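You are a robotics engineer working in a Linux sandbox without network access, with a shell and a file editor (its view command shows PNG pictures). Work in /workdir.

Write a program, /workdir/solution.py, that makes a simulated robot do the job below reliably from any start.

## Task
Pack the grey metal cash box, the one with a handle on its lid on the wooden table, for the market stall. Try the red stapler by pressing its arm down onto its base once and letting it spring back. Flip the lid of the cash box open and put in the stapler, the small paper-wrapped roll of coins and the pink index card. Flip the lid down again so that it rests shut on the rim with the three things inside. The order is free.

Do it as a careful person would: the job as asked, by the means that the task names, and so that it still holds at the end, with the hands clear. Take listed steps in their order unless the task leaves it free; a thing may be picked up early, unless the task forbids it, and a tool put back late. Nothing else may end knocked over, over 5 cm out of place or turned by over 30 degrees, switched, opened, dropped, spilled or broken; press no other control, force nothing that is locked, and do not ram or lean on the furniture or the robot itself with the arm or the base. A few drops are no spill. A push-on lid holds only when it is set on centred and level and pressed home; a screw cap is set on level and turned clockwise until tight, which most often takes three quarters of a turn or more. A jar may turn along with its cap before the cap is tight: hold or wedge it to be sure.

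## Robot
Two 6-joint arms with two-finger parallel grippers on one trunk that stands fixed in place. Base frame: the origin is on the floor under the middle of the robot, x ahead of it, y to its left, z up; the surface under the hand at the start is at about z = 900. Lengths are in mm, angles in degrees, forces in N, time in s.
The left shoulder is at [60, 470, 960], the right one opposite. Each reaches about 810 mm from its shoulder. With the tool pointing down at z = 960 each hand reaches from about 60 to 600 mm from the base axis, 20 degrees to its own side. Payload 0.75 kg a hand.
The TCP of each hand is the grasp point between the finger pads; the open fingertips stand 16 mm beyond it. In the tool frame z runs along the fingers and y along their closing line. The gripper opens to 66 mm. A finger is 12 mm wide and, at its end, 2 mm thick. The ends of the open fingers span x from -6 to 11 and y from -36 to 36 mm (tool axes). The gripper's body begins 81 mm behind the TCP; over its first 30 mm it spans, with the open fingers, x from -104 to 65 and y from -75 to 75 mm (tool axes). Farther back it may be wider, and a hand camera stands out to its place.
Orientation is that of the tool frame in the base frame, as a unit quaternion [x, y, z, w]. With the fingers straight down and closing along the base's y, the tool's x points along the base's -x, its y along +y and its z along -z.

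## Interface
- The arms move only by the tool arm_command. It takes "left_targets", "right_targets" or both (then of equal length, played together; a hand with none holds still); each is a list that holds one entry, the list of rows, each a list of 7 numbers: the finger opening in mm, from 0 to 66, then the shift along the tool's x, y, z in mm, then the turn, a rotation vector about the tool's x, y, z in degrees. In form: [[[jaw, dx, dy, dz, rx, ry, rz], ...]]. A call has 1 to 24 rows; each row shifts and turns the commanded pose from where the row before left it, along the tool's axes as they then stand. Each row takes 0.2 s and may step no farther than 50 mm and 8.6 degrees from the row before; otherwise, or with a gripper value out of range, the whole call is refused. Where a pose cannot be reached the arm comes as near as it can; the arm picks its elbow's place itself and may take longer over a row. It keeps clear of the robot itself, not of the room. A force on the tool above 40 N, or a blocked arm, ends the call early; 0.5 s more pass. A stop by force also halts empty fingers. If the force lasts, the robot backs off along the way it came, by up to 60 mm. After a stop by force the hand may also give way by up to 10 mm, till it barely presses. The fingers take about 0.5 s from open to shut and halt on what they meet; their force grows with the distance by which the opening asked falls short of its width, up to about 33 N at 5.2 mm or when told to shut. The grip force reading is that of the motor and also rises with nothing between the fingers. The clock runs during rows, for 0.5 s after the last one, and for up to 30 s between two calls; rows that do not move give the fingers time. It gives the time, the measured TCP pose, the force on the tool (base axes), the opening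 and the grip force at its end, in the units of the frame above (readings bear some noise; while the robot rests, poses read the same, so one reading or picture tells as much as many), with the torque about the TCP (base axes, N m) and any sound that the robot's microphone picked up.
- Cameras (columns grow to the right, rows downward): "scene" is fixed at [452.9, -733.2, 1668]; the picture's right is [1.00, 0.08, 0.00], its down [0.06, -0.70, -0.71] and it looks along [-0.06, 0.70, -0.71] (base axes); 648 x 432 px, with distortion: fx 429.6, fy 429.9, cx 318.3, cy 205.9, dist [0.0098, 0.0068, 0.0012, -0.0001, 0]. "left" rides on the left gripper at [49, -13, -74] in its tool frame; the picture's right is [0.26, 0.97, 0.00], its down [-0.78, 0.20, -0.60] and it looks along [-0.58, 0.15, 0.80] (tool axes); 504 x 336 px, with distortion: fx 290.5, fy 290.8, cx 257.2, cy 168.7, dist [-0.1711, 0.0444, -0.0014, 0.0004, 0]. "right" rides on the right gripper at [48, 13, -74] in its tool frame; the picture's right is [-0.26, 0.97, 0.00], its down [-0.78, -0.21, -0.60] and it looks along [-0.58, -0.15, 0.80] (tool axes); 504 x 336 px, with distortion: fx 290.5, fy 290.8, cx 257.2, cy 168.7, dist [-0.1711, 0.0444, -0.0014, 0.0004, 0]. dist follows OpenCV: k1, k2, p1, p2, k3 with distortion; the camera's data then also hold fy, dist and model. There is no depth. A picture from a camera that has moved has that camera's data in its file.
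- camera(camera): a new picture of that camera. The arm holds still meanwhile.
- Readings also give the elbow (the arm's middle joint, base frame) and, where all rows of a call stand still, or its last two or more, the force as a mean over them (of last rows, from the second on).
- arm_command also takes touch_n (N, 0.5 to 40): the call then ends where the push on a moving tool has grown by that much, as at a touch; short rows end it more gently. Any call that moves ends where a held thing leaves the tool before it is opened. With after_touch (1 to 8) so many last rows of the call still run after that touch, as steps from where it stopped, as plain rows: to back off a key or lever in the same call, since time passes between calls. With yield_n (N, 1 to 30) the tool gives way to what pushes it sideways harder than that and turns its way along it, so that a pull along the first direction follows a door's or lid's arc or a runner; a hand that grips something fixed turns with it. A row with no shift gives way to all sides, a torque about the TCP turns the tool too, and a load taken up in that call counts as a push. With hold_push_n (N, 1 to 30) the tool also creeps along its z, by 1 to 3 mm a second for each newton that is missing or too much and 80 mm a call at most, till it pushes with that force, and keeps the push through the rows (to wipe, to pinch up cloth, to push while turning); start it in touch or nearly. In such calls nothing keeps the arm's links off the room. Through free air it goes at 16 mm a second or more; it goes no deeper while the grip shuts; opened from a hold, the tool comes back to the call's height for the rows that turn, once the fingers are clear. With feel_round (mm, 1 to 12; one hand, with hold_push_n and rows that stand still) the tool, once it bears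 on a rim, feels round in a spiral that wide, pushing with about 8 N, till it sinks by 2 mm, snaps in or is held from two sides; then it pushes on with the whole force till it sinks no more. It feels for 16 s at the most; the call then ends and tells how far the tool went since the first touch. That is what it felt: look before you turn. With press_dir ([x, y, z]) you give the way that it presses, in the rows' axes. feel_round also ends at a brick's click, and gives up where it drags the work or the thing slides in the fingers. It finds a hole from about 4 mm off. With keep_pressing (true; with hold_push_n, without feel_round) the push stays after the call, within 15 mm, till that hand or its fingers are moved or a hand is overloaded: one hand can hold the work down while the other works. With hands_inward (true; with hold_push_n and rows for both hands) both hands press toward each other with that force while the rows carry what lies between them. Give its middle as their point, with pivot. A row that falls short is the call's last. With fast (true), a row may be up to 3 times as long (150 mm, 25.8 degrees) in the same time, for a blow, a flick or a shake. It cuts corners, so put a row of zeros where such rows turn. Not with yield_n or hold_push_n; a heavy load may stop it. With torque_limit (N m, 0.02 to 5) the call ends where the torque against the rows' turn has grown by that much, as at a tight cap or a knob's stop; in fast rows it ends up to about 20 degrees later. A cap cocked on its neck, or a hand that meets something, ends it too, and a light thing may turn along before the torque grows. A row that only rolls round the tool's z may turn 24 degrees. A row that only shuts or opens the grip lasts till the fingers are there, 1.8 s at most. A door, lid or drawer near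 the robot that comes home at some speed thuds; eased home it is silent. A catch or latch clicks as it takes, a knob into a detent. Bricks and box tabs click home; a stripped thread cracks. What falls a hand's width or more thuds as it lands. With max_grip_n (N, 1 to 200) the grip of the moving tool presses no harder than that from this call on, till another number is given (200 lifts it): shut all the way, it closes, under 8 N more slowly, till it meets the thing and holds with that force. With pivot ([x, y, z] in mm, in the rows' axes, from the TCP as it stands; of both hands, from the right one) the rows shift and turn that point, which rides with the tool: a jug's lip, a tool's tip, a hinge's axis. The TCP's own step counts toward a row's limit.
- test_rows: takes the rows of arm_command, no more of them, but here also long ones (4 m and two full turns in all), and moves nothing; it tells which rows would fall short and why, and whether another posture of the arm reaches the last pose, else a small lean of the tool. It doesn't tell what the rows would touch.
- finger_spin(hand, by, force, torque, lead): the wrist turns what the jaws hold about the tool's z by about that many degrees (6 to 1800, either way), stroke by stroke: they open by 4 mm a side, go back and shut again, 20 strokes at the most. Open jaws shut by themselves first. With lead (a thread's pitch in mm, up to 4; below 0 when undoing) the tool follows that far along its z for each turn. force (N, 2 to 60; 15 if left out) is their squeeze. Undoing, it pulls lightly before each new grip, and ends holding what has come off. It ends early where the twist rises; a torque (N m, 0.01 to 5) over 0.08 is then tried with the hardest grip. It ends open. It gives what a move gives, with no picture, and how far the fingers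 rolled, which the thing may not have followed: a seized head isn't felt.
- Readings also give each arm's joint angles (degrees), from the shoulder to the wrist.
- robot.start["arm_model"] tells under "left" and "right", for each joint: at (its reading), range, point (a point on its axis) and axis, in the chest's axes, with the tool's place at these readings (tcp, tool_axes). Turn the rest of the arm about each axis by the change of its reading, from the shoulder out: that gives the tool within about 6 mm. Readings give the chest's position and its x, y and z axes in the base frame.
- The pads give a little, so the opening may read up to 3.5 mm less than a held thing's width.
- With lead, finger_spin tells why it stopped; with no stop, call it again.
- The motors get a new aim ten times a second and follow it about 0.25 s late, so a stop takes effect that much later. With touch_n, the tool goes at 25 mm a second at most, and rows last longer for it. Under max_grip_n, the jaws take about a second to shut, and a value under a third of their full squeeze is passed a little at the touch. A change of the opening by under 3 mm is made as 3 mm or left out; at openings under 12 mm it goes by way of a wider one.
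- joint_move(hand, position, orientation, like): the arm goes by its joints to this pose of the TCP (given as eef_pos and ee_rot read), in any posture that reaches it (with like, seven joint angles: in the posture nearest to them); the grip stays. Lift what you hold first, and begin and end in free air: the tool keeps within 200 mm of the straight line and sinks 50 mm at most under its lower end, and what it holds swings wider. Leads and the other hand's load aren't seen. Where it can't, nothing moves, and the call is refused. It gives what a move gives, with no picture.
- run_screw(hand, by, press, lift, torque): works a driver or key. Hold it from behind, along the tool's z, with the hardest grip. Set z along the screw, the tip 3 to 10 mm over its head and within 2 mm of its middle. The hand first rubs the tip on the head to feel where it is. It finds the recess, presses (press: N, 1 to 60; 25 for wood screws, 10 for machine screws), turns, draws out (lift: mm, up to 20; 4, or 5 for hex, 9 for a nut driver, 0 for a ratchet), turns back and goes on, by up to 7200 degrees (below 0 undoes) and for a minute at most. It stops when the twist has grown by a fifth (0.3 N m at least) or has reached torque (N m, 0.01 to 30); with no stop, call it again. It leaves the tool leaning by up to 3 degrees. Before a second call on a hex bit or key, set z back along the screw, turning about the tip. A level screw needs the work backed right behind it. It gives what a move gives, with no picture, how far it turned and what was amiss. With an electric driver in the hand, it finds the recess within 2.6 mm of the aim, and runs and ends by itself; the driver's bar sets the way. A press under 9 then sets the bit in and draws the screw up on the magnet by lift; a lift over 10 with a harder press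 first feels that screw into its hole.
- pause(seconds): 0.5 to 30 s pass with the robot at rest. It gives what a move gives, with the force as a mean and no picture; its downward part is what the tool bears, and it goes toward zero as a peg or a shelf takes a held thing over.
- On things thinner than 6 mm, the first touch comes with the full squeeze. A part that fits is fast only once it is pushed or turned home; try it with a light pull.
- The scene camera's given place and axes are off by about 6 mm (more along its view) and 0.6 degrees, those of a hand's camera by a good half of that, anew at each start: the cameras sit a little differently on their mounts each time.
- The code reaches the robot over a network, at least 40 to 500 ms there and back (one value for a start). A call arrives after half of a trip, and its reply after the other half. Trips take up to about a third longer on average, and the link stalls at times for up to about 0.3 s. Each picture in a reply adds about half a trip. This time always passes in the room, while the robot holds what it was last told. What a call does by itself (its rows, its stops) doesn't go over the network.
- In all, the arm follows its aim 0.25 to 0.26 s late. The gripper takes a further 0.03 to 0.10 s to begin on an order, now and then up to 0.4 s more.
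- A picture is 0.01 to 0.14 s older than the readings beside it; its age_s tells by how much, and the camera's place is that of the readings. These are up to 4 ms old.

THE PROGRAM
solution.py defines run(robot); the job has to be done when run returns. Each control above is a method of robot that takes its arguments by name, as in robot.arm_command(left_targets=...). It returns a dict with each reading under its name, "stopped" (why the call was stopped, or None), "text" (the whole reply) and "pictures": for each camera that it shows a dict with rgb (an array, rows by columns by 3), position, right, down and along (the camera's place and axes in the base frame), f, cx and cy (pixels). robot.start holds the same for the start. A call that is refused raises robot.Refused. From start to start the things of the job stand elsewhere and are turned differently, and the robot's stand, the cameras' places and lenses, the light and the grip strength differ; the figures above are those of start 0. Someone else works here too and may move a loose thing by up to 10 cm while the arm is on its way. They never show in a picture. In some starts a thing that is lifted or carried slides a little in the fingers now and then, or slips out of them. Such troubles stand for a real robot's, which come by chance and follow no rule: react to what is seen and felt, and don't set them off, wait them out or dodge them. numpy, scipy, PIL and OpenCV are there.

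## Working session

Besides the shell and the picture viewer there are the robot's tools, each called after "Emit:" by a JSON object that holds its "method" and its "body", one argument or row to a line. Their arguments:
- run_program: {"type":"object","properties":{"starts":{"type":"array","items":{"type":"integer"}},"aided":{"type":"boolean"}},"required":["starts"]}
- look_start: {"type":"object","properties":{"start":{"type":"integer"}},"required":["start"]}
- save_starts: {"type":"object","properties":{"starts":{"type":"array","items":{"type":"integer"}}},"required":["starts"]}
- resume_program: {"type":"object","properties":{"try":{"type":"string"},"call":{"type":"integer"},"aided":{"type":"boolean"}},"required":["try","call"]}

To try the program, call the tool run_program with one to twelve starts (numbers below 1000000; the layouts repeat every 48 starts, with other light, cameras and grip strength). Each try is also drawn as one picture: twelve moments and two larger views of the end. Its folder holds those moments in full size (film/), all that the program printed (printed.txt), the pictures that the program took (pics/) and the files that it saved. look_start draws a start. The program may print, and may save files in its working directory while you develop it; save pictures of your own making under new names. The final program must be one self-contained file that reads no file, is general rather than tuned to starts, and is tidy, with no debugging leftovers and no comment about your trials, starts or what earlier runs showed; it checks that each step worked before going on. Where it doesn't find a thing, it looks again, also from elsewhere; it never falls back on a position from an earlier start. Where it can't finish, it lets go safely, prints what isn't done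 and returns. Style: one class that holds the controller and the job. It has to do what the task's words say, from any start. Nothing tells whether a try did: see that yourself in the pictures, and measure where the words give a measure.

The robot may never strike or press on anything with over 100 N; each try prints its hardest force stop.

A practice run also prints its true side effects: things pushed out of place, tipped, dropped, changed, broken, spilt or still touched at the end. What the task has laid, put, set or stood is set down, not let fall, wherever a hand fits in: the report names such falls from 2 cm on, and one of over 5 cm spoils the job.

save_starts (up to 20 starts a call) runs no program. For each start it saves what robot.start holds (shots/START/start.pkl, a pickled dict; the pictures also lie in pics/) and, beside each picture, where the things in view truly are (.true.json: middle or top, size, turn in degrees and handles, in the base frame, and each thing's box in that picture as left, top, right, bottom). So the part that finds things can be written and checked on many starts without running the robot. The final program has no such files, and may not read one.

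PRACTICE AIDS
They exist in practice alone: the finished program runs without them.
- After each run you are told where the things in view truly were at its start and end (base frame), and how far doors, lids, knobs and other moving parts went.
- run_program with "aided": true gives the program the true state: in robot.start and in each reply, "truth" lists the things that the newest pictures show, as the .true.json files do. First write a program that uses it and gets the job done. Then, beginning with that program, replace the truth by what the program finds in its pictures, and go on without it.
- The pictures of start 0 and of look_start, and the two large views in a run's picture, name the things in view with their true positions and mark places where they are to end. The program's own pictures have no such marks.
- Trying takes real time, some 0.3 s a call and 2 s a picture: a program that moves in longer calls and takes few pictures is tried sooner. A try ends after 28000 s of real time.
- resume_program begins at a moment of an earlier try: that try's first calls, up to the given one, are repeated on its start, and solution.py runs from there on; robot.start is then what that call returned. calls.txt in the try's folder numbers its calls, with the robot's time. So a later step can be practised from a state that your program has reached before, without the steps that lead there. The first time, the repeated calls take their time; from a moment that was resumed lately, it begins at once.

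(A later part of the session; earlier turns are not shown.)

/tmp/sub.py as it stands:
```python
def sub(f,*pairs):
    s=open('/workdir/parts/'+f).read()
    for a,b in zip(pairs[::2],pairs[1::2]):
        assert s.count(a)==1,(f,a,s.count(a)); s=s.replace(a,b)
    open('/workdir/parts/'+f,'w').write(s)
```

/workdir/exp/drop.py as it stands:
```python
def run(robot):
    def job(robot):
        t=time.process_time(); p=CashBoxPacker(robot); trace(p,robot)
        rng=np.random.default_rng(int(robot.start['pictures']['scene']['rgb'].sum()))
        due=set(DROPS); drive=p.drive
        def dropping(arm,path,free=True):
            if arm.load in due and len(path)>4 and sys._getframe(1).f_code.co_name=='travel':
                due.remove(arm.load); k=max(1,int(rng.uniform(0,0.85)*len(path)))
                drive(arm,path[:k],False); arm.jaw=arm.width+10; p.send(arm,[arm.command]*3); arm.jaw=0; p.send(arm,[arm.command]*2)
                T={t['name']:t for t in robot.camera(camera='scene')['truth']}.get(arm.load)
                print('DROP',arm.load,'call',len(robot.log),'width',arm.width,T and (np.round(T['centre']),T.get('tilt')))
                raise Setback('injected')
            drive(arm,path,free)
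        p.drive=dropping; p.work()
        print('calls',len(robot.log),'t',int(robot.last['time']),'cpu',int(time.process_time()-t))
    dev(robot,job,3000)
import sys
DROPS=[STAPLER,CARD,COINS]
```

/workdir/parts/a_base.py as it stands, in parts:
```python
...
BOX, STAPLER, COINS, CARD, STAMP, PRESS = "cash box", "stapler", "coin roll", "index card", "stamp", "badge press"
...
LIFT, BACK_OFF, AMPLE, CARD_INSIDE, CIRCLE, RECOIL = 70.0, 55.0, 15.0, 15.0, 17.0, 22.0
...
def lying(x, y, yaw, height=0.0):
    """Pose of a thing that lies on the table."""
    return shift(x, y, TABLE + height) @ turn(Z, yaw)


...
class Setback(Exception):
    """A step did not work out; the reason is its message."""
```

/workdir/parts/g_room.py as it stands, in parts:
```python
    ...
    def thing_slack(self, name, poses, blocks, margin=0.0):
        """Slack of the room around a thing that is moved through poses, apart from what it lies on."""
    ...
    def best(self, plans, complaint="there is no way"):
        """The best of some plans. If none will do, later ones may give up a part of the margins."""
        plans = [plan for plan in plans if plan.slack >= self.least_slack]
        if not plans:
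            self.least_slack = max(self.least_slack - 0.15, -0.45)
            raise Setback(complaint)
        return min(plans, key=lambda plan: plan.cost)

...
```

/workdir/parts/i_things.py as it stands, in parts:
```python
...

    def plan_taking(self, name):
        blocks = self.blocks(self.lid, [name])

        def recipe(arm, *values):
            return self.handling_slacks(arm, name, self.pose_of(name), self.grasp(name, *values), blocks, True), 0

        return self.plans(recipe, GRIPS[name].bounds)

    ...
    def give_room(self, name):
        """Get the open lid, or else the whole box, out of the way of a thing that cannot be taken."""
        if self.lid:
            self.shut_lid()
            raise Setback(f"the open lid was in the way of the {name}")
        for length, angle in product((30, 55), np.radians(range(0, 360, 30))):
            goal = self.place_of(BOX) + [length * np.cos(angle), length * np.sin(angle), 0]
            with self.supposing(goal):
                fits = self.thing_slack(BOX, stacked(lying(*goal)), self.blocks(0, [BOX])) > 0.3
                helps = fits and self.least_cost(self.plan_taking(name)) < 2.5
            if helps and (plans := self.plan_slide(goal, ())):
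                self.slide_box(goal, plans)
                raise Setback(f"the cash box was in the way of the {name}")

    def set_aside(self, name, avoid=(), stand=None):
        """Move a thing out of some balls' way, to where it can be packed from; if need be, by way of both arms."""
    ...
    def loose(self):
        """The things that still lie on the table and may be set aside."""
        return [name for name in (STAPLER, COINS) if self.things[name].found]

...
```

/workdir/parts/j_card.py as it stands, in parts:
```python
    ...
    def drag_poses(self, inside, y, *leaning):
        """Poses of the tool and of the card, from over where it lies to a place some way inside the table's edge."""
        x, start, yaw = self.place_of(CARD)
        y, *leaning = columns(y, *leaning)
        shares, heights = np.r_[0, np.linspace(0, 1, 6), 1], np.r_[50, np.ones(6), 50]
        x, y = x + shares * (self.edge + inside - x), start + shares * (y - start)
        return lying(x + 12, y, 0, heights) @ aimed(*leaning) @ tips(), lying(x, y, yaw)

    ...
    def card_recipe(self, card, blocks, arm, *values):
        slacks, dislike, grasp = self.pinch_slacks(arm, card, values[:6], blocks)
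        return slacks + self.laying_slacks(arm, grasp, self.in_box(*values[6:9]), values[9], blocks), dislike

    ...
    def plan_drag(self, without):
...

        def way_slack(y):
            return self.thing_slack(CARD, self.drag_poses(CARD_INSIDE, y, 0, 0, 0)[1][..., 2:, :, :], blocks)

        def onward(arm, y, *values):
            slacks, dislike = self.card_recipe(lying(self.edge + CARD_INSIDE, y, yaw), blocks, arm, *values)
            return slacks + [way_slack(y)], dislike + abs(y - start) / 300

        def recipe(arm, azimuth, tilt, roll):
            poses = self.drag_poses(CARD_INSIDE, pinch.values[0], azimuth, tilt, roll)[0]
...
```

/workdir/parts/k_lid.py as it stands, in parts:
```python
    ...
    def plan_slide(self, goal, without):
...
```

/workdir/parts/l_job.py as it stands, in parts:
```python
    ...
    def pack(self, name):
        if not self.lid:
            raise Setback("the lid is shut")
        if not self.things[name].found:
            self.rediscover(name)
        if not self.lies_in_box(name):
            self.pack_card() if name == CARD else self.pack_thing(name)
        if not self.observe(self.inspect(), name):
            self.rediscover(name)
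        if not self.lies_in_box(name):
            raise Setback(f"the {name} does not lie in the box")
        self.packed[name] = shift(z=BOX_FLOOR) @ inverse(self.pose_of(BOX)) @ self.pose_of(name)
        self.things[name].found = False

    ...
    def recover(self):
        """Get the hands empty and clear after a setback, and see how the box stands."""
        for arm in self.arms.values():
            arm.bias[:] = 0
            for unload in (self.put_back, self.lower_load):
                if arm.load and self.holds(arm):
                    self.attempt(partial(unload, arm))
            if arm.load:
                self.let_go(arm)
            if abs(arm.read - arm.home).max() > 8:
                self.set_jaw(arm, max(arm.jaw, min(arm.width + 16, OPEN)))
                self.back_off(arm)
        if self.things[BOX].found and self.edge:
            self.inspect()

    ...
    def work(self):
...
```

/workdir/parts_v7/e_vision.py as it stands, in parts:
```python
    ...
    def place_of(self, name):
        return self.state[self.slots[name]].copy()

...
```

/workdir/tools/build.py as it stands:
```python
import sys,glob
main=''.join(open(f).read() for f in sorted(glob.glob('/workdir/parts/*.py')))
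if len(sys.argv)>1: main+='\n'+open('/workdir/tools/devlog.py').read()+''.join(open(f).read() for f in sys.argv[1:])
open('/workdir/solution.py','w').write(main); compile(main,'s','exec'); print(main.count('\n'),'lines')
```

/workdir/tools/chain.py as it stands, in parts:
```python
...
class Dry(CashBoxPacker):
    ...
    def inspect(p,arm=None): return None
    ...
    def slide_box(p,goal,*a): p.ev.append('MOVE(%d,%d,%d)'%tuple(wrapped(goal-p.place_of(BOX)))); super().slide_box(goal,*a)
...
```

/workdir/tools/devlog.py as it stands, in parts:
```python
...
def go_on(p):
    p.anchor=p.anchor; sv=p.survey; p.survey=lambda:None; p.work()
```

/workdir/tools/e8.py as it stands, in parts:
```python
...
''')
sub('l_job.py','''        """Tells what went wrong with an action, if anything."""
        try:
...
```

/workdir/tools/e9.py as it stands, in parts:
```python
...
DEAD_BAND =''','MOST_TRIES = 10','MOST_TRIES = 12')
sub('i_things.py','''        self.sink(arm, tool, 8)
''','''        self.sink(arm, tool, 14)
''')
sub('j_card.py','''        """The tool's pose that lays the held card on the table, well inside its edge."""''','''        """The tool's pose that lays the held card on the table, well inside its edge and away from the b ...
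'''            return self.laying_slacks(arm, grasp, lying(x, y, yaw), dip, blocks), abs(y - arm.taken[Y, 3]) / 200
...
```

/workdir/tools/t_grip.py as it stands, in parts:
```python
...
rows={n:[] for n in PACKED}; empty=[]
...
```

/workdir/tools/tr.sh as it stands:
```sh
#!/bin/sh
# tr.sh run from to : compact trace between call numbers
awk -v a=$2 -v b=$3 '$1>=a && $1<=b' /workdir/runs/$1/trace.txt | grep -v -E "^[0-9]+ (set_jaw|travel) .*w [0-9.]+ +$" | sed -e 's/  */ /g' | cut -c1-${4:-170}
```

```bash
cd /workdir/tools; export OMP_NUM_THREADS=1; python3 - <<'E'
from sub import sub
sub('i_things.py','''    def plan_taking(self, name):
        blocks = self.blocks(self.lid, [name])
''','''    def plan_taking(self, name, *without):
        blocks = self.blocks(self.lid, [name, *without])
''','''        """Get the open lid, or else the whole box, out of the way of a thing that cannot be taken."""
''','''        """Get the other thing, the open lid or the whole box out of the way of a thing that cannot be taken."""
        for other in self.loose():
            if other != name and (plans := self.plan_taking(name, other)) and self.plan_taking(other):
                self.set_aside(other, self.best(plans).swept)
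                raise Setback(f"the {other} was in the way of the {name}")
''')
sub('j_card.py','''
        def way_slack(y):
            return self.thing_slack(CARD, self.drag_poses(CARD_INSIDE, y, 0, 0, 0)[1][..., 2:, :, :], blocks)

        def onward(arm, y, *values):
            slacks, dislike = self.card_recipe(lying(self.edge + CARD_INSIDE, y, yaw), blocks, arm, *values)
            return slacks + [way_slack(y)], dislike + abs(y - start) / 300
''','''        things = [block for block in blocks if block[0] in self.things]

        def onward(arm, y, *values):
            slacks, dislike = self.card_recipe(lying(self.edge + CARD_INSIDE, y, yaw), blocks, arm, *values)
            way = self.drag_poses(CARD_INSIDE, y, 0, 0, 0)[1][..., 2:, :, :]
            return slacks + [self.thing_slack(CARD, way, things)], dislike + abs(y - start) / 300
''')
sub('l_job.py','''        """Get the hands empty and clear after a setback, and see how the box stands."""
''','''        """Get the hands empty and clear after a setback, and see where their loads are and how the box stands."""
        looks = [partial(self.find, arm, arm.load) for arm in self.arms.values() if arm.load]
''','''            self.inspect()

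    def attempt''','''            for look in (*looks, self.inspect):
                self.attempt(look)

    def attempt''')
E
grep -n "def believe" -A10 ../parts/e_vision.py; grep -n "def track" -A32 ../parts/e_vision.py; grep -n "def discover" -A28 ../parts/e_vision.py
```

```text
30:    def believe(self, name, place, spread=8.0):
31-        self.forget(name, place, [spread, spread, spread / 2])
32-        self.things[name].found = True
33-
34-    def camera_pose(self, view, state=None):
35-        state = self.state if state is None else state
36-        pose = view.mount @ motion(state[..., self.slots[view.name, "mount"]])
37-        return self.carrier_pose(view, state) @ pose
38-
39-    def carrier_pose(self, view, state):
40-        if view.name == "scene":
197:    def track(self, name, view, caution=np.inf):
198-        """Match a known thing in a picture, with some caution also elsewhere. Tells whether it shows."""
199-        thing, states = self.things[name], self.varied_states()
200-        to_camera = inverse(self.camera_pose(view, states))
201-        pixels = self.pixels(view, apply(to_camera @ self.pose_of(name, states), np.vstack(thing.parts)))
202-        slopes = (pixels[1:] - pixels[0]).reshape(len(self.state), -1).T
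203-        slopes = np.linalg.pinv(slopes[:, self.slots[name]]) @ slopes
204-        doubt = slopes @ self.covariance @ slopes.T + np.diag([3.0, 3.0, 4.0]) ** 2
205-        reach = {CARD: 90, COINS: 90, PRESS: 0}.get(name, 48)
206-        places, scores = self.match_grid(name, view, self.place_of(name), (129, 129), 3, np.linspace(-reach, reach, 31))
207-        offsets = places - self.place_of(name)
208-        surprise = ((offsets @ np.linalg.inv(doubt)) * offsets).sum(-1)
209-        moved = surprise > (16 if caution else 10)
210-        needed = np.where(moved, thing.plain + caution, thing.sure)
211-        ratings = scores * (1 - 0.006 * surprise.clip(0, 16)) * (scores > needed)
212-        best = np.unravel_index(ratings.argmax(), scores.shape)
213-        if ratings[best] <= max(scores.max() - 0.3, 0):
214-            return False
215-        if moved[best]:
216-            self.believe(name, places[best], 20)
217-            return self.track(name, view)
218-        places, scores = self.match_grid(name, view, places[best], (20, 20), 1, np.arange(-16, 17, 2))
219-        places, weights = places.reshape(-1, 3), np.exp((scores.ravel() - scores.max()) / 0.02)
220-        noise = np.cov(places.T, aweights=weights, bias=True) + np.eye(3) * thing.blur ** 2
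221-        gain = self.covariance @ slopes.T @ np.linalg.inv(slopes @ self.covariance @ slopes.T + noise)
222-        self.state = self.state + gain @ (np.average(places, 0, weights) - self.place_of(name))
223-        self.covariance = self.covariance - gain @ slopes @ self.covariance
224-        return True
225-
226-    def spots(self, name):
227-        """Some points that a look at the thing should take in."""
228-        thing = self.things[name]
229-        points = np.vstack([thing.parts[0], apply(hinged(self.lid), thing.parts[1])] if name == BOX else thing.parts)
176:    def discover(self, name, views, cells=9):
177-        """Search the table for a thing, in pictures that may be out of line within some cells of the grid."""
178-        thing, total = self.things[name], 0
179-        middle, leeway = thing.zone
180-        yaws = np.arange(-thing.period / 2, thing.period / 2, 4 if name == BOX else 9)
181-        for view in views:
182-            places, scores = self.match_grid(name, view, (*middle, self.place_of(name)[2]), leeway, 3.5, yaws)
183-            for other in self.things:
184-                if other != name and self.things[other].found:
185-                    offsets = apply(inverse(self.pose_of(other)), np.dstack([places[0, ..., :2], 0 * scores[0]]))
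186-                    half = abs(self.things[other].parts[0]).max(0) + 8 if other != BOX or not self.lid else [0, 0]
187-                    scores[:, (abs(offsets[..., X]) < half[X]) & (abs(offsets[..., Y]) < half[Y])] = 0
188-            scores = np.clip(scores - thing.sure / 2, 0, None)
189-            total = total + maximum_filter(scores, (3, cells, cells), mode="wrap") + 0.2 * scores
190-        thing.found = False
191-        if total.max() > thing.sure * 0.7:
192-            self.believe(name, places[np.unravel_index(total.argmax(), total.shape)], 15)
193-
194-    def varied_states(self):
195-        return self.state + 1e-3 * np.vstack([np.zeros(len(self.state)), np.eye(len(self.state))])
196-
197-    def track(self, name, view, caution=np.inf):
198-        """Match a known thing in a picture, with some caution also elsewhere. Tells whether it shows."""
199-        thing, states = self.things[name], self.varied_states()
200-        to_camera = inverse(self.camera_pose(view, states))
201-        pixels = self.pixels(view, apply(to_camera @ self.pose_of(name, states), np.vstack(thing.parts)))
202-        slopes = (pixels[1:] - pixels[0]).reshape(len(self.state), -1).T
203-        slopes = np.linalg.pinv(slopes[:, self.slots[name]]) @ slopes
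204-        doubt = slopes @ self.covariance @ slopes.T + np.diag([3.0, 3.0, 4.0]) ** 2
```

```bash
cd /workdir; python3 - <<'E'
s=open('exp/drop.py').read()
s=s.replace("p.drive=dropping; p.work()","""sv=p.survey
        def survey():
            sv(); d=p.place_of(STAPLER)-p.place_of(BOX)
            if abs(d[0])<80 and d[1]<200:
                due.clear(); print('CROWD'); p.slide_box(p.place_of(BOX)+[0,d[1]-128,0],p.plan_slide(p.place_of(BOX)+[0,d[1]-128,0],(STAPLER,)))
        p.survey=survey
        p.drive=dropping; p.work()""")
open('exp/drop.py','w').write(s)
E
python3 tools/build.py exp/drop.py
```

```text
2151 lines
```

Emit:
{"method": "run_program", "body": {
  "starts": [39,33,22,3,38,32,40,21],
  "aided": true
}}

```text
start 39: the program ran to its end; ended at 701 s after 432 calls; force stops 0; side effects: none; picture: runs/047_start39/film.png
truly, at the start (base frame, mm): stapler arm middle [486.0, 223.0, 941.0], turned to -0.0 degrees (shut 0.0, open 9.0); cash box lid middle [519.0, 56.0, 976.0], turned to -0.0 degrees (shut 0.0, open 105.0); stapler middle [485.0, 223.0, 916.0], turned 1.0 degrees; cash box middle [519.0, 54.0, 926.0], turned -171.0 degrees; coin roll middle [494.0, -145.0, 912.0], turned -127.0 degrees; index card middle [445.0, 318.0, 901.0], turned -27.0 degrees; postal scale tare button middle [434.0, -615.0, 919.0], slid to -0.0 (shut 0.0, open 2.0); microwave door middle [106.0, -658.0, 1001.0], turned to 0.0 degrees (shut 0.0, open 100.0); postal scale middle [520.0, -560.0, 909.0], turned -90.0 degrees; rubber stamp middle [450.0, -235.0, 939.0], turned 90.0 degrees
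truly, at the end (base frame, mm): cash box lid middle [503.0, 48.0, 976.0], turned to -0.0 degrees (shut 0.0, open 105.0); cash box middle [503.0, 46.0, 926.0], turned -171.0 degrees; microwave door middle [106.0, -658.0, 1001.0], turned to 0.0 degrees (shut 0.0, open 100.0); postal scale tare button middle [434.0, -615.0, 919.0], slid to -0.0 (shut 0.0, open 2.0); postal scale middle [520.0, -560.0, 909.0], turned -90.0 degrees; rubber stamp middle [450.0, -235.0, 939.0], turned 90.0 degrees
truly, parts that move: stapler arm turns from 0 (shut) to 9 (open) degrees: -0 at the start, -0 to 9 on the way, -0 at the end; cash box lid turns from 0 (shut) to 105 (open) degrees: -0 at the start, -0 to 105 on the way, -0 at the end; postal scale tare button slides from 0 (shut) to 2 (open) mm: -0 at the start, -0 to -0 on the way, -0 at the end; microwave door turns from 0 (shut) to 100 (open) degrees: 0 at the start, 0 to 0 on the way, 0 at the end; badge press ram slides from 0 (shut) to 75 (open) mm: -0 at the start, -0 to -0 on the way, -0 at the end; binding punch punch lever turns from 0 (shut) to 70 (open) degrees: -0 at the start, -0 to -0 on the way, -0 at the end; safe one key slides from 0 (shut) to 2 (open) mm: -0 at the start, -0 to -0 on the way, -0 at the end; safe two key slides from 0 (shut) to 2 (open) mm: -0 at the start, -0 to -0 on the way, -0 at the end
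CROWD
Could not yet open the lid: the cash box was in the way of the stapler.
Could not yet open the lid: there is no other place for the stapler.
Could not yet put the coin roll in: the coin roll has been moved.
calls 433 t 700 cpu 86

start 33: the program ran to its end; ended at 512 s after 325 calls; force stops 0; side effects: record card was dropped, not set down; index card was let fall 27 cm into its place; picture: runs/047_start33/film.png
truly, at the start (base frame, mm): stapler arm middle [359.0, 7.0, 941.0], turned to -0.0 degrees (shut 0.0, open 9.0); cash box lid middle [593.0, -92.0, 976.0], turned to -0.0 degrees (shut 0.0, open 105.0); stapler middle [359.0, 6.0, 916.0], turned 83.0 degrees; cash box middle [593.0, -90.0, 926.0], turned 12.0 degrees; coin roll middle [377.0, -124.0, 912.0], turned 76.0 degrees; index card middle [369.0, 224.0, 901.0], turned -117.0 degrees; rubber stamp middle [350.0, -364.0, 939.0], turned 90.0 degrees; postal scale middle [420.0, -710.0, 909.0], turned -90.0 degrees; postal scale tare button middle [334.0, -765.0, 919.0], slid to -0.0 (shut 0.0, open 2.0)
truly, at the end (base frame, mm): stapler arm middle [528.0, -81.0, 946.0], turned to -0.0 degrees (shut 0.0, open 9.0); cash box lid middle [592.0, -74.0, 976.0], turned to -0.0 degrees (shut 0.0, open 105.0); stapler middle [530.0, -83.0, 921.0], turned 71.0 degrees; cash box middle [591.0, -71.0, 926.0], turned 12.0 degrees; index card middle [574.0, -75.0, 905.0], turned -109.0 degrees; rubber stamp middle [350.0, -364.0, 939.0], turned 90.0 degrees; postal scale middle [420.0, -710.0, 909.0], turned -90.0 degrees; postal scale tare button middle [334.0, -765.0, 919.0], slid to -0.0 (shut 0.0, open 2.0)
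truly, parts that move: stapler arm turns from 0 (shut) to 9 (open) degrees: -0 at the start, -0 to 9 on the way, -0 at the end; cash box lid turns from 0 (shut) to 105 (open) degrees: -0 at the start, -0 to 105 on the way, -0 at the end; postal scale tare button slides from 0 (shut) to 2 (open) mm: -0 at the start, -0 to -0 on the way, -0 at the end; badge press ram slides from 0 (shut) to 75 (open) mm: -0 at the start, -0 to -0 on the way, -0 at the end; badge press hand lever turns from 0 (shut) to 85 (open) degrees: -0 at the start, -0 to -0 on the way, -0 at the end; binding punch punch lever turns from 0 (shut) to 70 (open) degrees: -0 at the start, -0 to -0 on the way, -0 at the end; safe three key slides from 0 (shut) to 2 (open) mm: -0 at the start, -0 to -0 on the way, -0 at the end; safe two key slides from 0 (shut) to 2 (open) mm: -0 at the start, -0 to -0 on the way, -0 at the end
Could not yet try the stapler: the stapler does not show where it was.
Could not yet try the stapler: the stapler has been moved.
DROP stapler call 78 width 0.0 (array([355.,  18., 916.]), 0)
Could not yet open the lid: injected.
Could not yet open the lid: the lid did not come up.
DROP index card call 184 width 0.0 (array([572., -77., 905.]), 180)
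Could not yet put the index card in: injected.
DROP coin roll call 213 width 0.0 (array([426., -75., 912.]), 62)
Could not yet put the coin roll in: injected.
Could not yet put the coin roll in: stopped in row 8 (right hand): the held thing left the tool; the commanded pose is now the measured one.
calls 326 t 512 cpu 66

start 22: the program ran to its end; ended at 769 s after 429 calls; force stops 0; side effects: none; picture: runs/047_start22/film.png
truly, at the start (base frame, mm): stapler arm middle [367.0, -149.0, 941.0], turned to -0.0 degrees (shut 0.0, open 9.0); cash box lid middle [607.0, -276.0, 976.0], turned to -0.0 degrees (shut 0.0, open 105.0); stapler middle [367.0, -148.0, 916.0], turned -70.0 degrees; cash box middle [607.0, -278.0, 926.0], turned 173.0 degrees; coin roll middle [358.0, -332.0, 912.0], turned -96.0 degrees; index card middle [349.0, 98.0, 901.0], turned 6.0 degrees; rubber stamp middle [350.0, -576.0, 939.0], turned 90.0 degrees; bulb box middle [624.0, 735.0, 1005.0], turned -92.0 degrees
truly, at the end (base frame, mm): stapler arm middle [577.0, -311.0, 947.0], turned to -0.0 degrees (shut 0.0, open 9.0); cash box lid middle [610.0, -286.0, 976.0], turned to -0.0 degrees (shut 0.0, open 105.0); stapler middle [575.0, -311.0, 922.0], turned 10.0 degrees; cash box middle [610.0, -288.0, 926.0], turned 171.0 degrees; coin roll middle [541.0, -251.0, 917.0], turned -39.0 degrees; index card middle [586.0, -297.0, 905.0], turned -99.0 degrees; rubber stamp middle [350.0, -576.0, 939.0], turned 90.0 degrees
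truly, parts that move: stapler arm turns from 0 (shut) to 9 (open) degrees: -0 at the start, -0 to 9 on the way, -0 at the end; cash box lid turns from 0 (shut) to 105 (open) degrees: -0 at the start, -0 to 105 on the way, -0 at the end; binding punch punch lever turns from 0 (shut) to 70 (open) degrees: -0 at the start, -0 to -0 on the way, -0 at the end; badge press ram slides from 0 (shut) to 75 (open) mm: -0 at the start, -0 to -0 on the way, -0 at the end; badge press hand lever turns from 0 (shut) to 85 (open) degrees: -0 at the start, -0 to -0 on the way, -0 at the end
Could not yet try the stapler: the stapler does not show where it was.
Could not yet try the stapler: the stapler does not show where it was.
Could not yet try the stapler: the stapler has been moved.
DROP stapler call 93 width 0.0 (array([ 357., -123.,  916.]), 0)
Could not yet open the lid: injected.
DROP index card call 196 width 0.0 (array([ 475., -192.,  901.]), 0)
Could not yet put the index card in: injected.
DROP coin roll call 338 width 0.0 (array([ 500., -343.,  917.]), 120)
Could not yet put the coin roll in: injected.
calls 430 t 769 cpu 66

start 3: the program ran to its end; ended at 676 s after 366 calls; force stops 0; side effects: record card was dropped, not set down; index card was let fall 11 cm into its place; picture: runs/047_start3/film.png
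truly, at the start (base frame, mm): stapler arm middle [422.0, 94.0, 941.0], turned to -0.0 degrees (shut 0.0, open 9.0); cash box lid middle [558.0, -80.0, 976.0], turned to -0.0 degrees (shut 0.0, open 105.0); stapler middle [421.0, 94.0, 916.0], turned -3.0 degrees; cash box middle [560.0, -80.0, 926.0], turned -90.0 degrees; coin roll middle [449.0, -129.0, 912.0], turned -90.0 degrees; index card middle [460.0, 256.0, 901.0], turned 44.0 degrees; rubber stamp middle [400.0, -330.0, 939.0], turned 90.0 degrees; postal scale tare button middle [384.0, -615.0, 919.0], slid to -0.0 (shut 0.0, open 2.0); postal scale middle [470.0, -560.0, 909.0], turned -90.0 degrees; microwave door middle [56.0, -658.0, 1001.0], turned to 0.0 degrees (shut 0.0, open 100.0); outgoing parcel middle [500.0, -800.0, 934.0], turned 90.0 degrees
truly, at the end (base frame, mm): stapler arm middle [573.0, -107.0, 947.0], turned to -0.0 degrees (shut 0.0, open 9.0); cash box lid middle [571.0, -78.0, 976.0], turned to -0.0 degrees (shut 0.0, open 105.0); stapler middle [572.0, -108.0, 922.0], turned 67.0 degrees; cash box middle [573.0, -78.0, 926.0], turned -92.0 degrees; index card middle [565.0, -87.0, 905.0], turned -6.0 degrees; rubber stamp middle [400.0, -330.0, 939.0], turned 90.0 degrees; postal scale tare button middle [384.0, -615.0, 919.0], slid to -0.0 (shut 0.0, open 2.0); postal scale middle [470.0, -560.0, 909.0], turned -90.0 degrees; microwave door middle [56.0, -658.0, 1001.0], turned to 0.0 degrees (shut 0.0, open 100.0); outgoing parcel middle [500.0, -800.0, 934.0], turned 90.0 degrees
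truly, parts that move: stapler arm turns from 0 (shut) to 9 (open) degrees: -0 at the start, -0 to 9 on the way, -0 at the end; cash box lid turns from 0 (shut) to 105 (open) degrees: -0 at the start, -0 to 105 on the way, -0 at the end; postal scale tare button slides from 0 (shut) to 2 (open) mm: -0 at the start, -0 to -0 on the way, -0 at the end; microwave door turns from 0 (shut) to 100 (open) degrees: 0 at the start, 0 to 0 on the way, 0 at the end; badge press ram slides from 0 (shut) to 75 (open) mm: -0 at the start, -0 to -0 on the way, -0 at the end; binding punch punch lever turns from 0 (shut) to 70 (open) degrees: -0 at the start, -0 to -0 on the way, -0 at the end; badge press hand lever turns from 0 (shut) to 85 (open) degrees: -0 at the start, -0 to -0 on the way, -0 at the end; safe three key slides from 0 (shut) to 2 (open) mm: -0 at the start, -0 to -0 on the way, -0 at the end
Could not yet try the stapler: the stapler does not show where it was.
Could not yet try the stapler: the stapler has been moved.
DROP stapler call 79 width 0.0 (array([435.,  68., 916.]), 0)
Could not yet open the lid: injected.
DROP index card call 194 width 0.0 (array([563., -88., 905.]), 0)
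Could not yet put the index card in: injected.
DROP coin roll call 224 width 0.0 (array([ 454., -122.,  912.]), 62)
Could not yet put the coin roll in: injected.
Could not yet put the coin roll in: the cash box has been moved.
calls 367 t 676 cpu 69

start 38: the program ran to its end; ended at 514 s after 283 calls; force stops 0; side effects: record card was dropped, not set down; index card was let fall 27 cm into its place; picture: runs/047_start38/film.png
truly, at the start (base frame, mm): stapler arm middle [365.0, 107.0, 941.0], turned to -0.0 degrees (shut 0.0, open 9.0); cash box lid middle [560.0, -113.0, 976.0], turned to -0.0 degrees (shut 0.0, open 105.0); stapler middle [364.0, 107.0, 916.0], turned -15.0 degrees; cash box middle [561.0, -111.0, 926.0], turned -16.0 degrees; coin roll middle [324.0, -178.0, 912.0], turned 6.0 degrees; index card middle [376.0, 238.0, 901.0], turned 133.0 degrees; rubber stamp middle [350.0, -386.0, 939.0], turned 90.0 degrees; postal scale middle [420.0, -710.0, 909.0], turned -90.0 degrees; postal scale tare button middle [334.0, -765.0, 919.0], slid to -0.0 (shut 0.0, open 2.0); badge press ram middle [705.0, -316.0, 1046.0], slid to -0.0 (shut 0.0, open 75.0)
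truly, at the end (base frame, mm): stapler arm middle [521.0, -77.0, 947.0], turned to -0.0 degrees (shut 0.0, open 9.0); cash box lid middle [567.0, -96.0, 976.0], turned to -0.0 degrees (shut 0.0, open 105.0); stapler middle [520.0, -77.0, 922.0], turned 35.0 degrees; cash box middle [567.0, -93.0, 926.0], turned -17.0 degrees; index card middle [549.0, -83.0, 905.0], turned 152.0 degrees; rubber stamp middle [350.0, -386.0, 939.0], turned 90.0 degrees; postal scale middle [420.0, -710.0, 909.0], turned -90.0 degrees; postal scale tare button middle [334.0, -765.0, 919.0], slid to -0.0 (shut 0.0, open 2.0); badge press ram middle [705.0, -316.0, 1046.0], slid to -0.0 (shut 0.0, open 75.0)
truly, parts that move: stapler arm turns from 0 (shut) to 9 (open) degrees: -0 at the start, -0 to 9 on the way, -0 at the end; cash box lid turns from 0 (shut) to 105 (open) degrees: -0 at the start, -0 to 105 on the way, -0 at the end; postal scale tare button slides from 0 (shut) to 2 (open) mm: -0 at the start, -0 to -0 on the way, -0 at the end; badge press ram slides from 0 (shut) to 75 (open) mm: -0 at the start, -0 to -0 on the way, -0 at the end; badge press hand lever turns from 0 (shut) to 85 (open) degrees: -0 at the start, -0 to -0 on the way, -0 at the end; binding punch punch lever turns from 0 (shut) to 70 (open) degrees: -0 at the start, -0 to -0 on the way, -0 at the end; safe one key slides from 0 (shut) to 2 (open) mm: -0 at the start, -0 to -0 on the way, -0 at the end; safe two key slides from 0 (shut) to 2 (open) mm: -0 at the start, -0 to -0 on the way, -0 at the end
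DROP stapler call 55 width 0.0 (array([354.,  66., 916.]), 0)
Could not yet open the lid: injected.
DROP index card call 165 width 0.0 (array([547., -86., 905.]), 180)
Could not yet put the index card in: injected.
DROP coin roll call 193 width 0.0 (array([ 375., -108.,  912.]), 62)
Could not yet put the coin roll in: injected.
calls 284 t 514 cpu 58

start 32: the program ran to its end; ended at 403 s after 263 calls; force stops 0; side effects: record card was dropped, not set down; index card was let fall 22 cm into its place; picture: runs/047_start32/film.png
truly, at the start (base frame, mm): stapler arm middle [364.0, 146.0, 941.0], turned to -0.0 degrees (shut 0.0, open 9.0); cash box lid middle [547.0, -52.0, 976.0], turned to -0.0 degrees (shut 0.0, open 105.0); stapler middle [363.0, 146.0, 916.0], turned -10.0 degrees; cash box middle [547.0, -50.0, 926.0], turned 11.0 degrees; coin roll middle [392.0, -229.0, 912.0], turned 111.0 degrees; index card middle [407.0, 305.0, 901.0], turned -34.0 degrees; rubber stamp middle [350.0, -330.0, 939.0], turned 90.0 degrees; postal scale tare button middle [334.0, -615.0, 919.0], slid to -0.0 (shut 0.0, open 2.0); postal scale middle [420.0, -560.0, 909.0], turned -90.0 degrees; outgoing parcel middle [450.0, -800.0, 934.0], turned 90.0 degrees
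truly, at the end (base frame, mm): stapler arm middle [521.0, -49.0, 947.0], turned to -0.0 degrees (shut 0.0, open 9.0); cash box lid middle [546.0, -37.0, 976.0], turned to -0.0 degrees (shut 0.0, open 105.0); stapler middle [519.0, -49.0, 922.0], turned 21.0 degrees; cash box middle [545.0, -34.0, 926.0], turned 9.0 degrees; index card middle [567.0, -43.0, 905.0], turned -13.0 degrees; rubber stamp middle [350.0, -330.0, 939.0], turned 90.0 degrees; postal scale tare button middle [334.0, -615.0, 919.0], slid to -0.0 (shut 0.0, open 2.0); postal scale middle [420.0, -560.0, 909.0], turned -90.0 degrees; outgoing parcel middle [450.0, -800.0, 934.0], turned 90.0 degrees
truly, parts that move: stapler arm turns from 0 (shut) to 9 (open) degrees: -0 at the start, -0 to 9 on the way, -0 at the end; cash box lid turns from 0 (shut) to 105 (open) degrees: -0 at the start, -0 to 105 on the way, -0 at the end; postal scale tare button slides from 0 (shut) to 2 (open) mm: -0 at the start, -0 to -0 on the way, -0 at the end; microwave door turns from 0 (shut) to 100 (open) degrees: 0 at the start, 0 to 0 on the way, 0 at the end; badge press ram slides from 0 (shut) to 75 (open) mm: -0 at the start, -0 to -0 on the way, -0 at the end; badge press hand lever turns from 0 (shut) to 85 (open) degrees: -0 at the start, -0 to -0 on the way, -0 at the end; binding punch punch lever turns from 0 (shut) to 70 (open) degrees: -0 at the start, -0 to -0 on the way, -0 at the end; safe three key slides from 0 (shut) to 2 (open) mm: -0 at the start, -0 to -0 on the way, -0 at the end
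DROP stapler call 57 width 0.0 (array([344.,  89., 916.]), 0)
Could not yet open the lid: injected.
DROP index card call 141 width 0.0 (array([566., -45., 905.]), 180)
Could not yet put the index card in: injected.
DROP coin roll call 172 width 0.0 (array([ 416., -175.,  912.]), 0)
Could not yet put the coin roll in: injected.
calls 264 t 403 cpu 50

start 40: the program ran to its end; ended at 814 s after 510 calls; force stops 0; side effects: record card was dropped, not set down; index card was let fall 15 cm into its place; picture: runs/047_start40/film.png
truly, at the start (base frame, mm): stapler arm middle [374.0, 110.0, 941.0], turned to -0.0 degrees (shut 0.0, open 9.0); cash box lid middle [503.0, -60.0, 976.0], turned to -0.0 degrees (shut 0.0, open 105.0); stapler middle [374.0, 111.0, 916.0], turned -87.0 degrees; cash box middle [505.0, -60.0, 926.0], turned -90.0 degrees; coin roll middle [358.0, -24.0, 912.0], turned 2.0 degrees; index card middle [416.0, 378.0, 901.0], turned 125.0 degrees; postal scale middle [420.0, -610.0, 909.0], turned -90.0 degrees; rubber stamp middle [350.0, -270.0, 939.0], turned 90.0 degrees; postal scale tare button middle [334.0, -665.0, 919.0], slid to -0.0 (shut 0.0, open 2.0); microwave door middle [6.0, -708.0, 1001.0], turned to 0.0 degrees (shut 0.0, open 100.0)
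truly, at the end (base frame, mm): stapler arm middle [491.0, -96.0, 946.0], turned to -0.0 degrees (shut 0.0, open 9.0); cash box lid middle [499.0, -71.0, 976.0], turned to -0.0 degrees (shut 0.0, open 105.0); stapler middle [492.0, -95.0, 921.0], turned -114.0 degrees; cash box middle [501.0, -71.0, 926.0], turned -91.0 degrees; rubber stamp middle [350.0, -270.0, 939.0], turned 90.0 degrees; postal scale tare button middle [334.0, -665.0, 919.0], slid to -0.0 (shut 0.0, open 2.0); postal scale middle [420.0, -610.0, 909.0], turned -90.0 degrees; microwave door middle [6.0, -708.0, 1001.0], turned to 0.0 degrees (shut 0.0, open 100.0)
truly, parts that move: stapler arm turns from 0 (shut) to 9 (open) degrees: -0 at the start, -0 to 9 on the way, -0 at the end; cash box lid turns from 0 (shut) to 105 (open) degrees: -0 at the start, -0 to 105 on the way, -0 at the end; postal scale tare button slides from 0 (shut) to 2 (open) mm: -0 at the start, -0 to -0 on the way, -0 at the end; microwave door turns from 0 (shut) to 100 (open) degrees: 0 at the start, 0 to 0 on the way, 0 at the end; binding punch punch lever turns from 0 (shut) to 70 (open) degrees: -0 at the start, -0 to -0 on the way, -0 at the end; badge press ram slides from 0 (shut) to 75 (open) mm: -0 at the start, -0 to -0 on the way, -0 at the end; badge press hand lever turns from 0 (shut) to 85 (open) degrees: -0 at the start, -0 to -0 on the way, -0 at the end; safe three key slides from 0 (shut) to 2 (open) mm: -0 at the start, -0 to -0 on the way, -0 at the end
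Could not yet open the lid: the cash box has been moved.
Could not yet open the lid: the lid fell shut again.
Could not yet open the lid: the lid fell shut again.
DROP index card call 216 width 0.0 (array([528., -50., 905.]), 0)
Could not yet put the index card in: injected.
DROP coin roll call 248 width 0.0 (array([363., -92., 912.]), 180)
Could not yet put the coin roll in: injected.
DROP stapler call 306 width 0.0 (array([412.,  17., 916.]), 0)
Could not yet put the stapler in: injected.
Could not yet put the stapler in: the open lid was in the way of the stapler.
Could not yet open the lid: the cash box was in the way of the stapler.
calls 511 t 813 cpu 97

start 21: the program ran to its end; ended at 361 s after 209 calls; force stops 0; side effects: cash box was pushed out of place; coin roll was dropped, not set down; record card was dropped, not set down; coin roll was let fall 7 cm into its place; index card was let fall 6 cm into its place; picture: runs/047_start21/film.png
truly, at the start (base frame, mm): stapler arm middle [390.0, -7.0, 941.0], turned to -0.0 degrees (shut 0.0, open 9.0); cash box lid middle [556.0, -211.0, 976.0], turned to -0.0 degrees (shut 0.0, open 105.0); stapler middle [389.0, -8.0, 916.0], turned 27.0 degrees; cash box middle [556.0, -213.0, 926.0], turned -176.0 degrees; coin roll middle [311.0, -271.0, 912.0], turned -106.0 degrees; index card middle [340.0, 125.0, 901.0], turned 77.0 degrees; rubber stamp middle [350.0, -481.0, 939.0], turned 90.0 degrees; badge press ram middle [705.0, -411.0, 1046.0], slid to -0.0 (shut 0.0, open 75.0); postal scale middle [420.0, -810.0, 909.0], turned -90.0 degrees
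truly, at the end (base frame, mm): stapler arm middle [392.0, -5.0, 941.0], turned to -0.0 degrees (shut 0.0, open 9.0); cash box lid middle [637.0, -330.0, 1034.0], turned to 105.0 degrees (shut 0.0, open 105.0); stapler middle [391.0, -6.0, 916.0], turned 27.0 degrees; cash box middle [543.0, -240.0, 927.0], turned -134.0 degrees; coin roll middle [379.0, -260.0, 912.0], turned -104.0 degrees; index card middle [427.0, 68.0, 928.0], turned 86.0 degrees; badge press ram middle [705.0, -411.0, 1046.0], slid to -0.0 (shut 0.0, open 75.0); badge press middle [750.0, -411.0, 995.0], turned -90.0 degrees
truly, parts that move: stapler arm turns from 0 (shut) to 9 (open) degrees: -0 at the start, -0 to 9 on the way, -0 at the end; cash box lid turns from 0 (shut) to 105 (open) degrees: -0 at the start, -0 to 105 on the way, 105 at the end; badge press ram slides from 0 (shut) to 75 (open) mm: -0 at the start, -0 to -0 on the way, -0 at the end; binding punch punch lever turns from 0 (shut) to 70 (open) degrees: -0 at the start, -0 to -0 on the way, -0 at the end; safe three key slides from 0 (shut) to 2 (open) mm: -0 at the start, -0 to -0 on the way, -0 at the end; safe two key slides from 0 (shut) to 2 (open) mm: -0 at the start, -0 to -0 on the way, -0 at the end; safe one key slides from 0 (shut) to 2 (open) mm: -0 at the start, -0 to -0 on the way, -0 at the end; badge press hand lever turns from 0 (shut) to 85 (open) degrees: -0 at the start, -0 to -0 on the way, -0 at the end
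DROP index card call 138 width 0.0 (array([427.,  68., 928.]), 26)
Could not yet put the index card in: injected.
Could not yet put the index card in: the card cannot be slid to a good place.
Could not yet put the index card in: the card cannot be slid to a good place.
Could not yet put the index card in: the card cannot be slid to a good place.
Could not yet put the index card in: the card cannot be slid to a good place.
Could not yet put the index card in: the card cannot be slid to a good place.
Could not yet put the index card in: the card cannot be slid to a good place.
Could not yet put the index card in: the card cannot be slid to a good place.
Could not yet put the index card in: the card cannot be slid to a good place.
Could not yet put the index card in: the card cannot be slid to a good place.
Could not yet put the index card in: the card cannot be slid to a good place.
Could not yet put the index card in: the card cannot be slid to a good place.
DROP coin roll call 210 width 0.0 (array([ 379., -260.,  912.]), 0)
Could not yet put the coin roll in: injected.
enough setbacks
```

```bash
cd /workdir/tools; export OMP_NUM_THREADS=1; grep -B6 -A1 -E 'SETBACK take.*(left the|slipped)' ../runs/047_start33/trace.txt | sed -e 's/  */ /g' | cut -c1-170; tail -5 t_grip.py; python3 - <<'E'
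import sys; sys.argv=['x','040,041,042,044,045,046,047']
src=open('t_grip.py').read().split("print('empty'")[0]; exec(src)
R=[r for r in rows[COINS] if r[6]<15 and r[0][:3] not in('046','047') or r[0]=='047_33']
print('x z pitch w minw tilt0 maxtilt force')
for r in R: print(r[:2],np.array(r[2:]))
A=np.array([r[2:] for r in rows[COINS] if r[0][:3]>='044']); print(len(A)); print(np.percentile(A,[0,10,50,90,100],axis=0))
E
sh tr.sh 047_start40 45 135 170 | grep -E 'flick|SETB|>>|seam' | head -40
```

```text
227 set_jaw r [ 408 -123 959] e [1 0 0] F [-12 -7 0] el106 w 37.1 
228 glide r [ 414 -106 936] e [0 0 1] F [-10 -8 3] el104 w 37.1 
229 see r None False cash[-2.8 -1.5 -0. ] lid 105.0
230 glide r [420 -91 917] e [0 1 1] F [-10 -10 4] el102 w 37.1 
231 set_jaw r [420 -91 917] e [0 1 1] F [ -8 -10 4] el102 w 27.5 coin[426,-75,912,74,61] 
232 glide r [420 -91 984] e [0 0 0] F [5 4 3] el96 w 0.0 cash[591,-72,926,12,0] coin[442,-82,912,78,62] stopped in row 8 (right hand): the held thing left the tool;
232 << SETBACK take stopped in row 8 (right hand): the held thing left the tool; the commanded pose is now the measured one
232 << SETBACK pack stopped in row 8 (right hand): the held thing left the tool; the commanded pose is now the measured one
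print('empty',np.percentile(empty,[0,50,90,100]))
for n in PACKED:
    print(n,len(rows[n]),'x z pitch w minw tilt0 maxtilt force'); A=np.array([r[2:] for r in rows[n]]); print(np.percentile(A,[0,10,50,90,100],axis=0))
    for r in sorted(rows[n],key=lambda r:r[2]):
        if n==STAPLER and len(sys.argv)>2 or n!=CARD and r[8]>9 or n==CARD and r[6]<1: print(r[0],r[1],np.array(r[2:]).round(1 if n==CARD else 0))
x z pitch w minw tilt0 maxtilt force
('040_49', 162) [-13.2   8.2  37.6  24.6   0.    0.    0.   33.3]
('042_82', 184) [  2.3   9.8 -34.1  25.    0.   62.   62.   30.4]
('042_88', 130) [ 1.4 10.4 15.9 23.4  0.  62.  62.  33.3]
('042_93', 184) [  1.2   8.4 -26.5  25.2   0.  118.  118.   32.7]
('047_33', 207) [  2.7   8.2 -26.4  23.4  23.4   9.   12.   33.1]
('047_33', 231) [  7.2   6.4 -39.   27.5   0.   62.   62.   32.7]
('047_33', 254) [ 10.5   8.5 -27.7  24.6  24.6  73.   73.   32.9]
42
[[-11.6   0.9 -39.6  23.2   0.    0.    1.   20.4]
 [ -4.    1.8 -34.3  23.3  23.2   0.1   1.1  23.5]
 [  1.3   6.7   4.1  25.1  24.5   2.5  12.   32.6]
 [  5.    9.1  29.9  26.2  26.2  65.9  70.8  33.1]
 [ 13.3   9.7  38.4  27.5  26.3 169.  170.   33.6]]
46 << SETBACK open_lid the cash box has been moved
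46 >> recover t=84 cpu=14 real=137
47 >> inspect t=86 cpu=14 real=139
51 >> open_lid t=94 cpu=15 real=152
63 seam_shows True true lid -0.0
64 flick r [ 456 -129 1034] e [0 0 0] F [-4 3 6] el103 w 65.9 cash[533,-118,927,-91,0] lid14.7 
66 >> inspect t=121 cpu=20 real=200
69 << SETBACK open_lid the lid fell shut again
69 >> recover t=125 cpu=21 real=209
70 >> inspect t=127 cpu=21 real=211
73 >> open_lid t=129 cpu=22 real=216
85 seam_shows True true lid -0.0
86 flick r [ 474 -126 1036] e [0 0 0] F [-3 5 5] el100 w 65.9 cash[551,-118,927,-89,0] lid15.7 
88 >> inspect t=162 cpu=27 real=268
91 << SETBACK open_lid the lid fell shut again
91 >> recover t=166 cpu=28 real=276
92 >> inspect t=168 cpu=28 real=278
95 >> open_lid t=170 cpu=29 real=283
95 >> slide_box [ 510. -103. 81.] t=170 cpu=36 real=291
```

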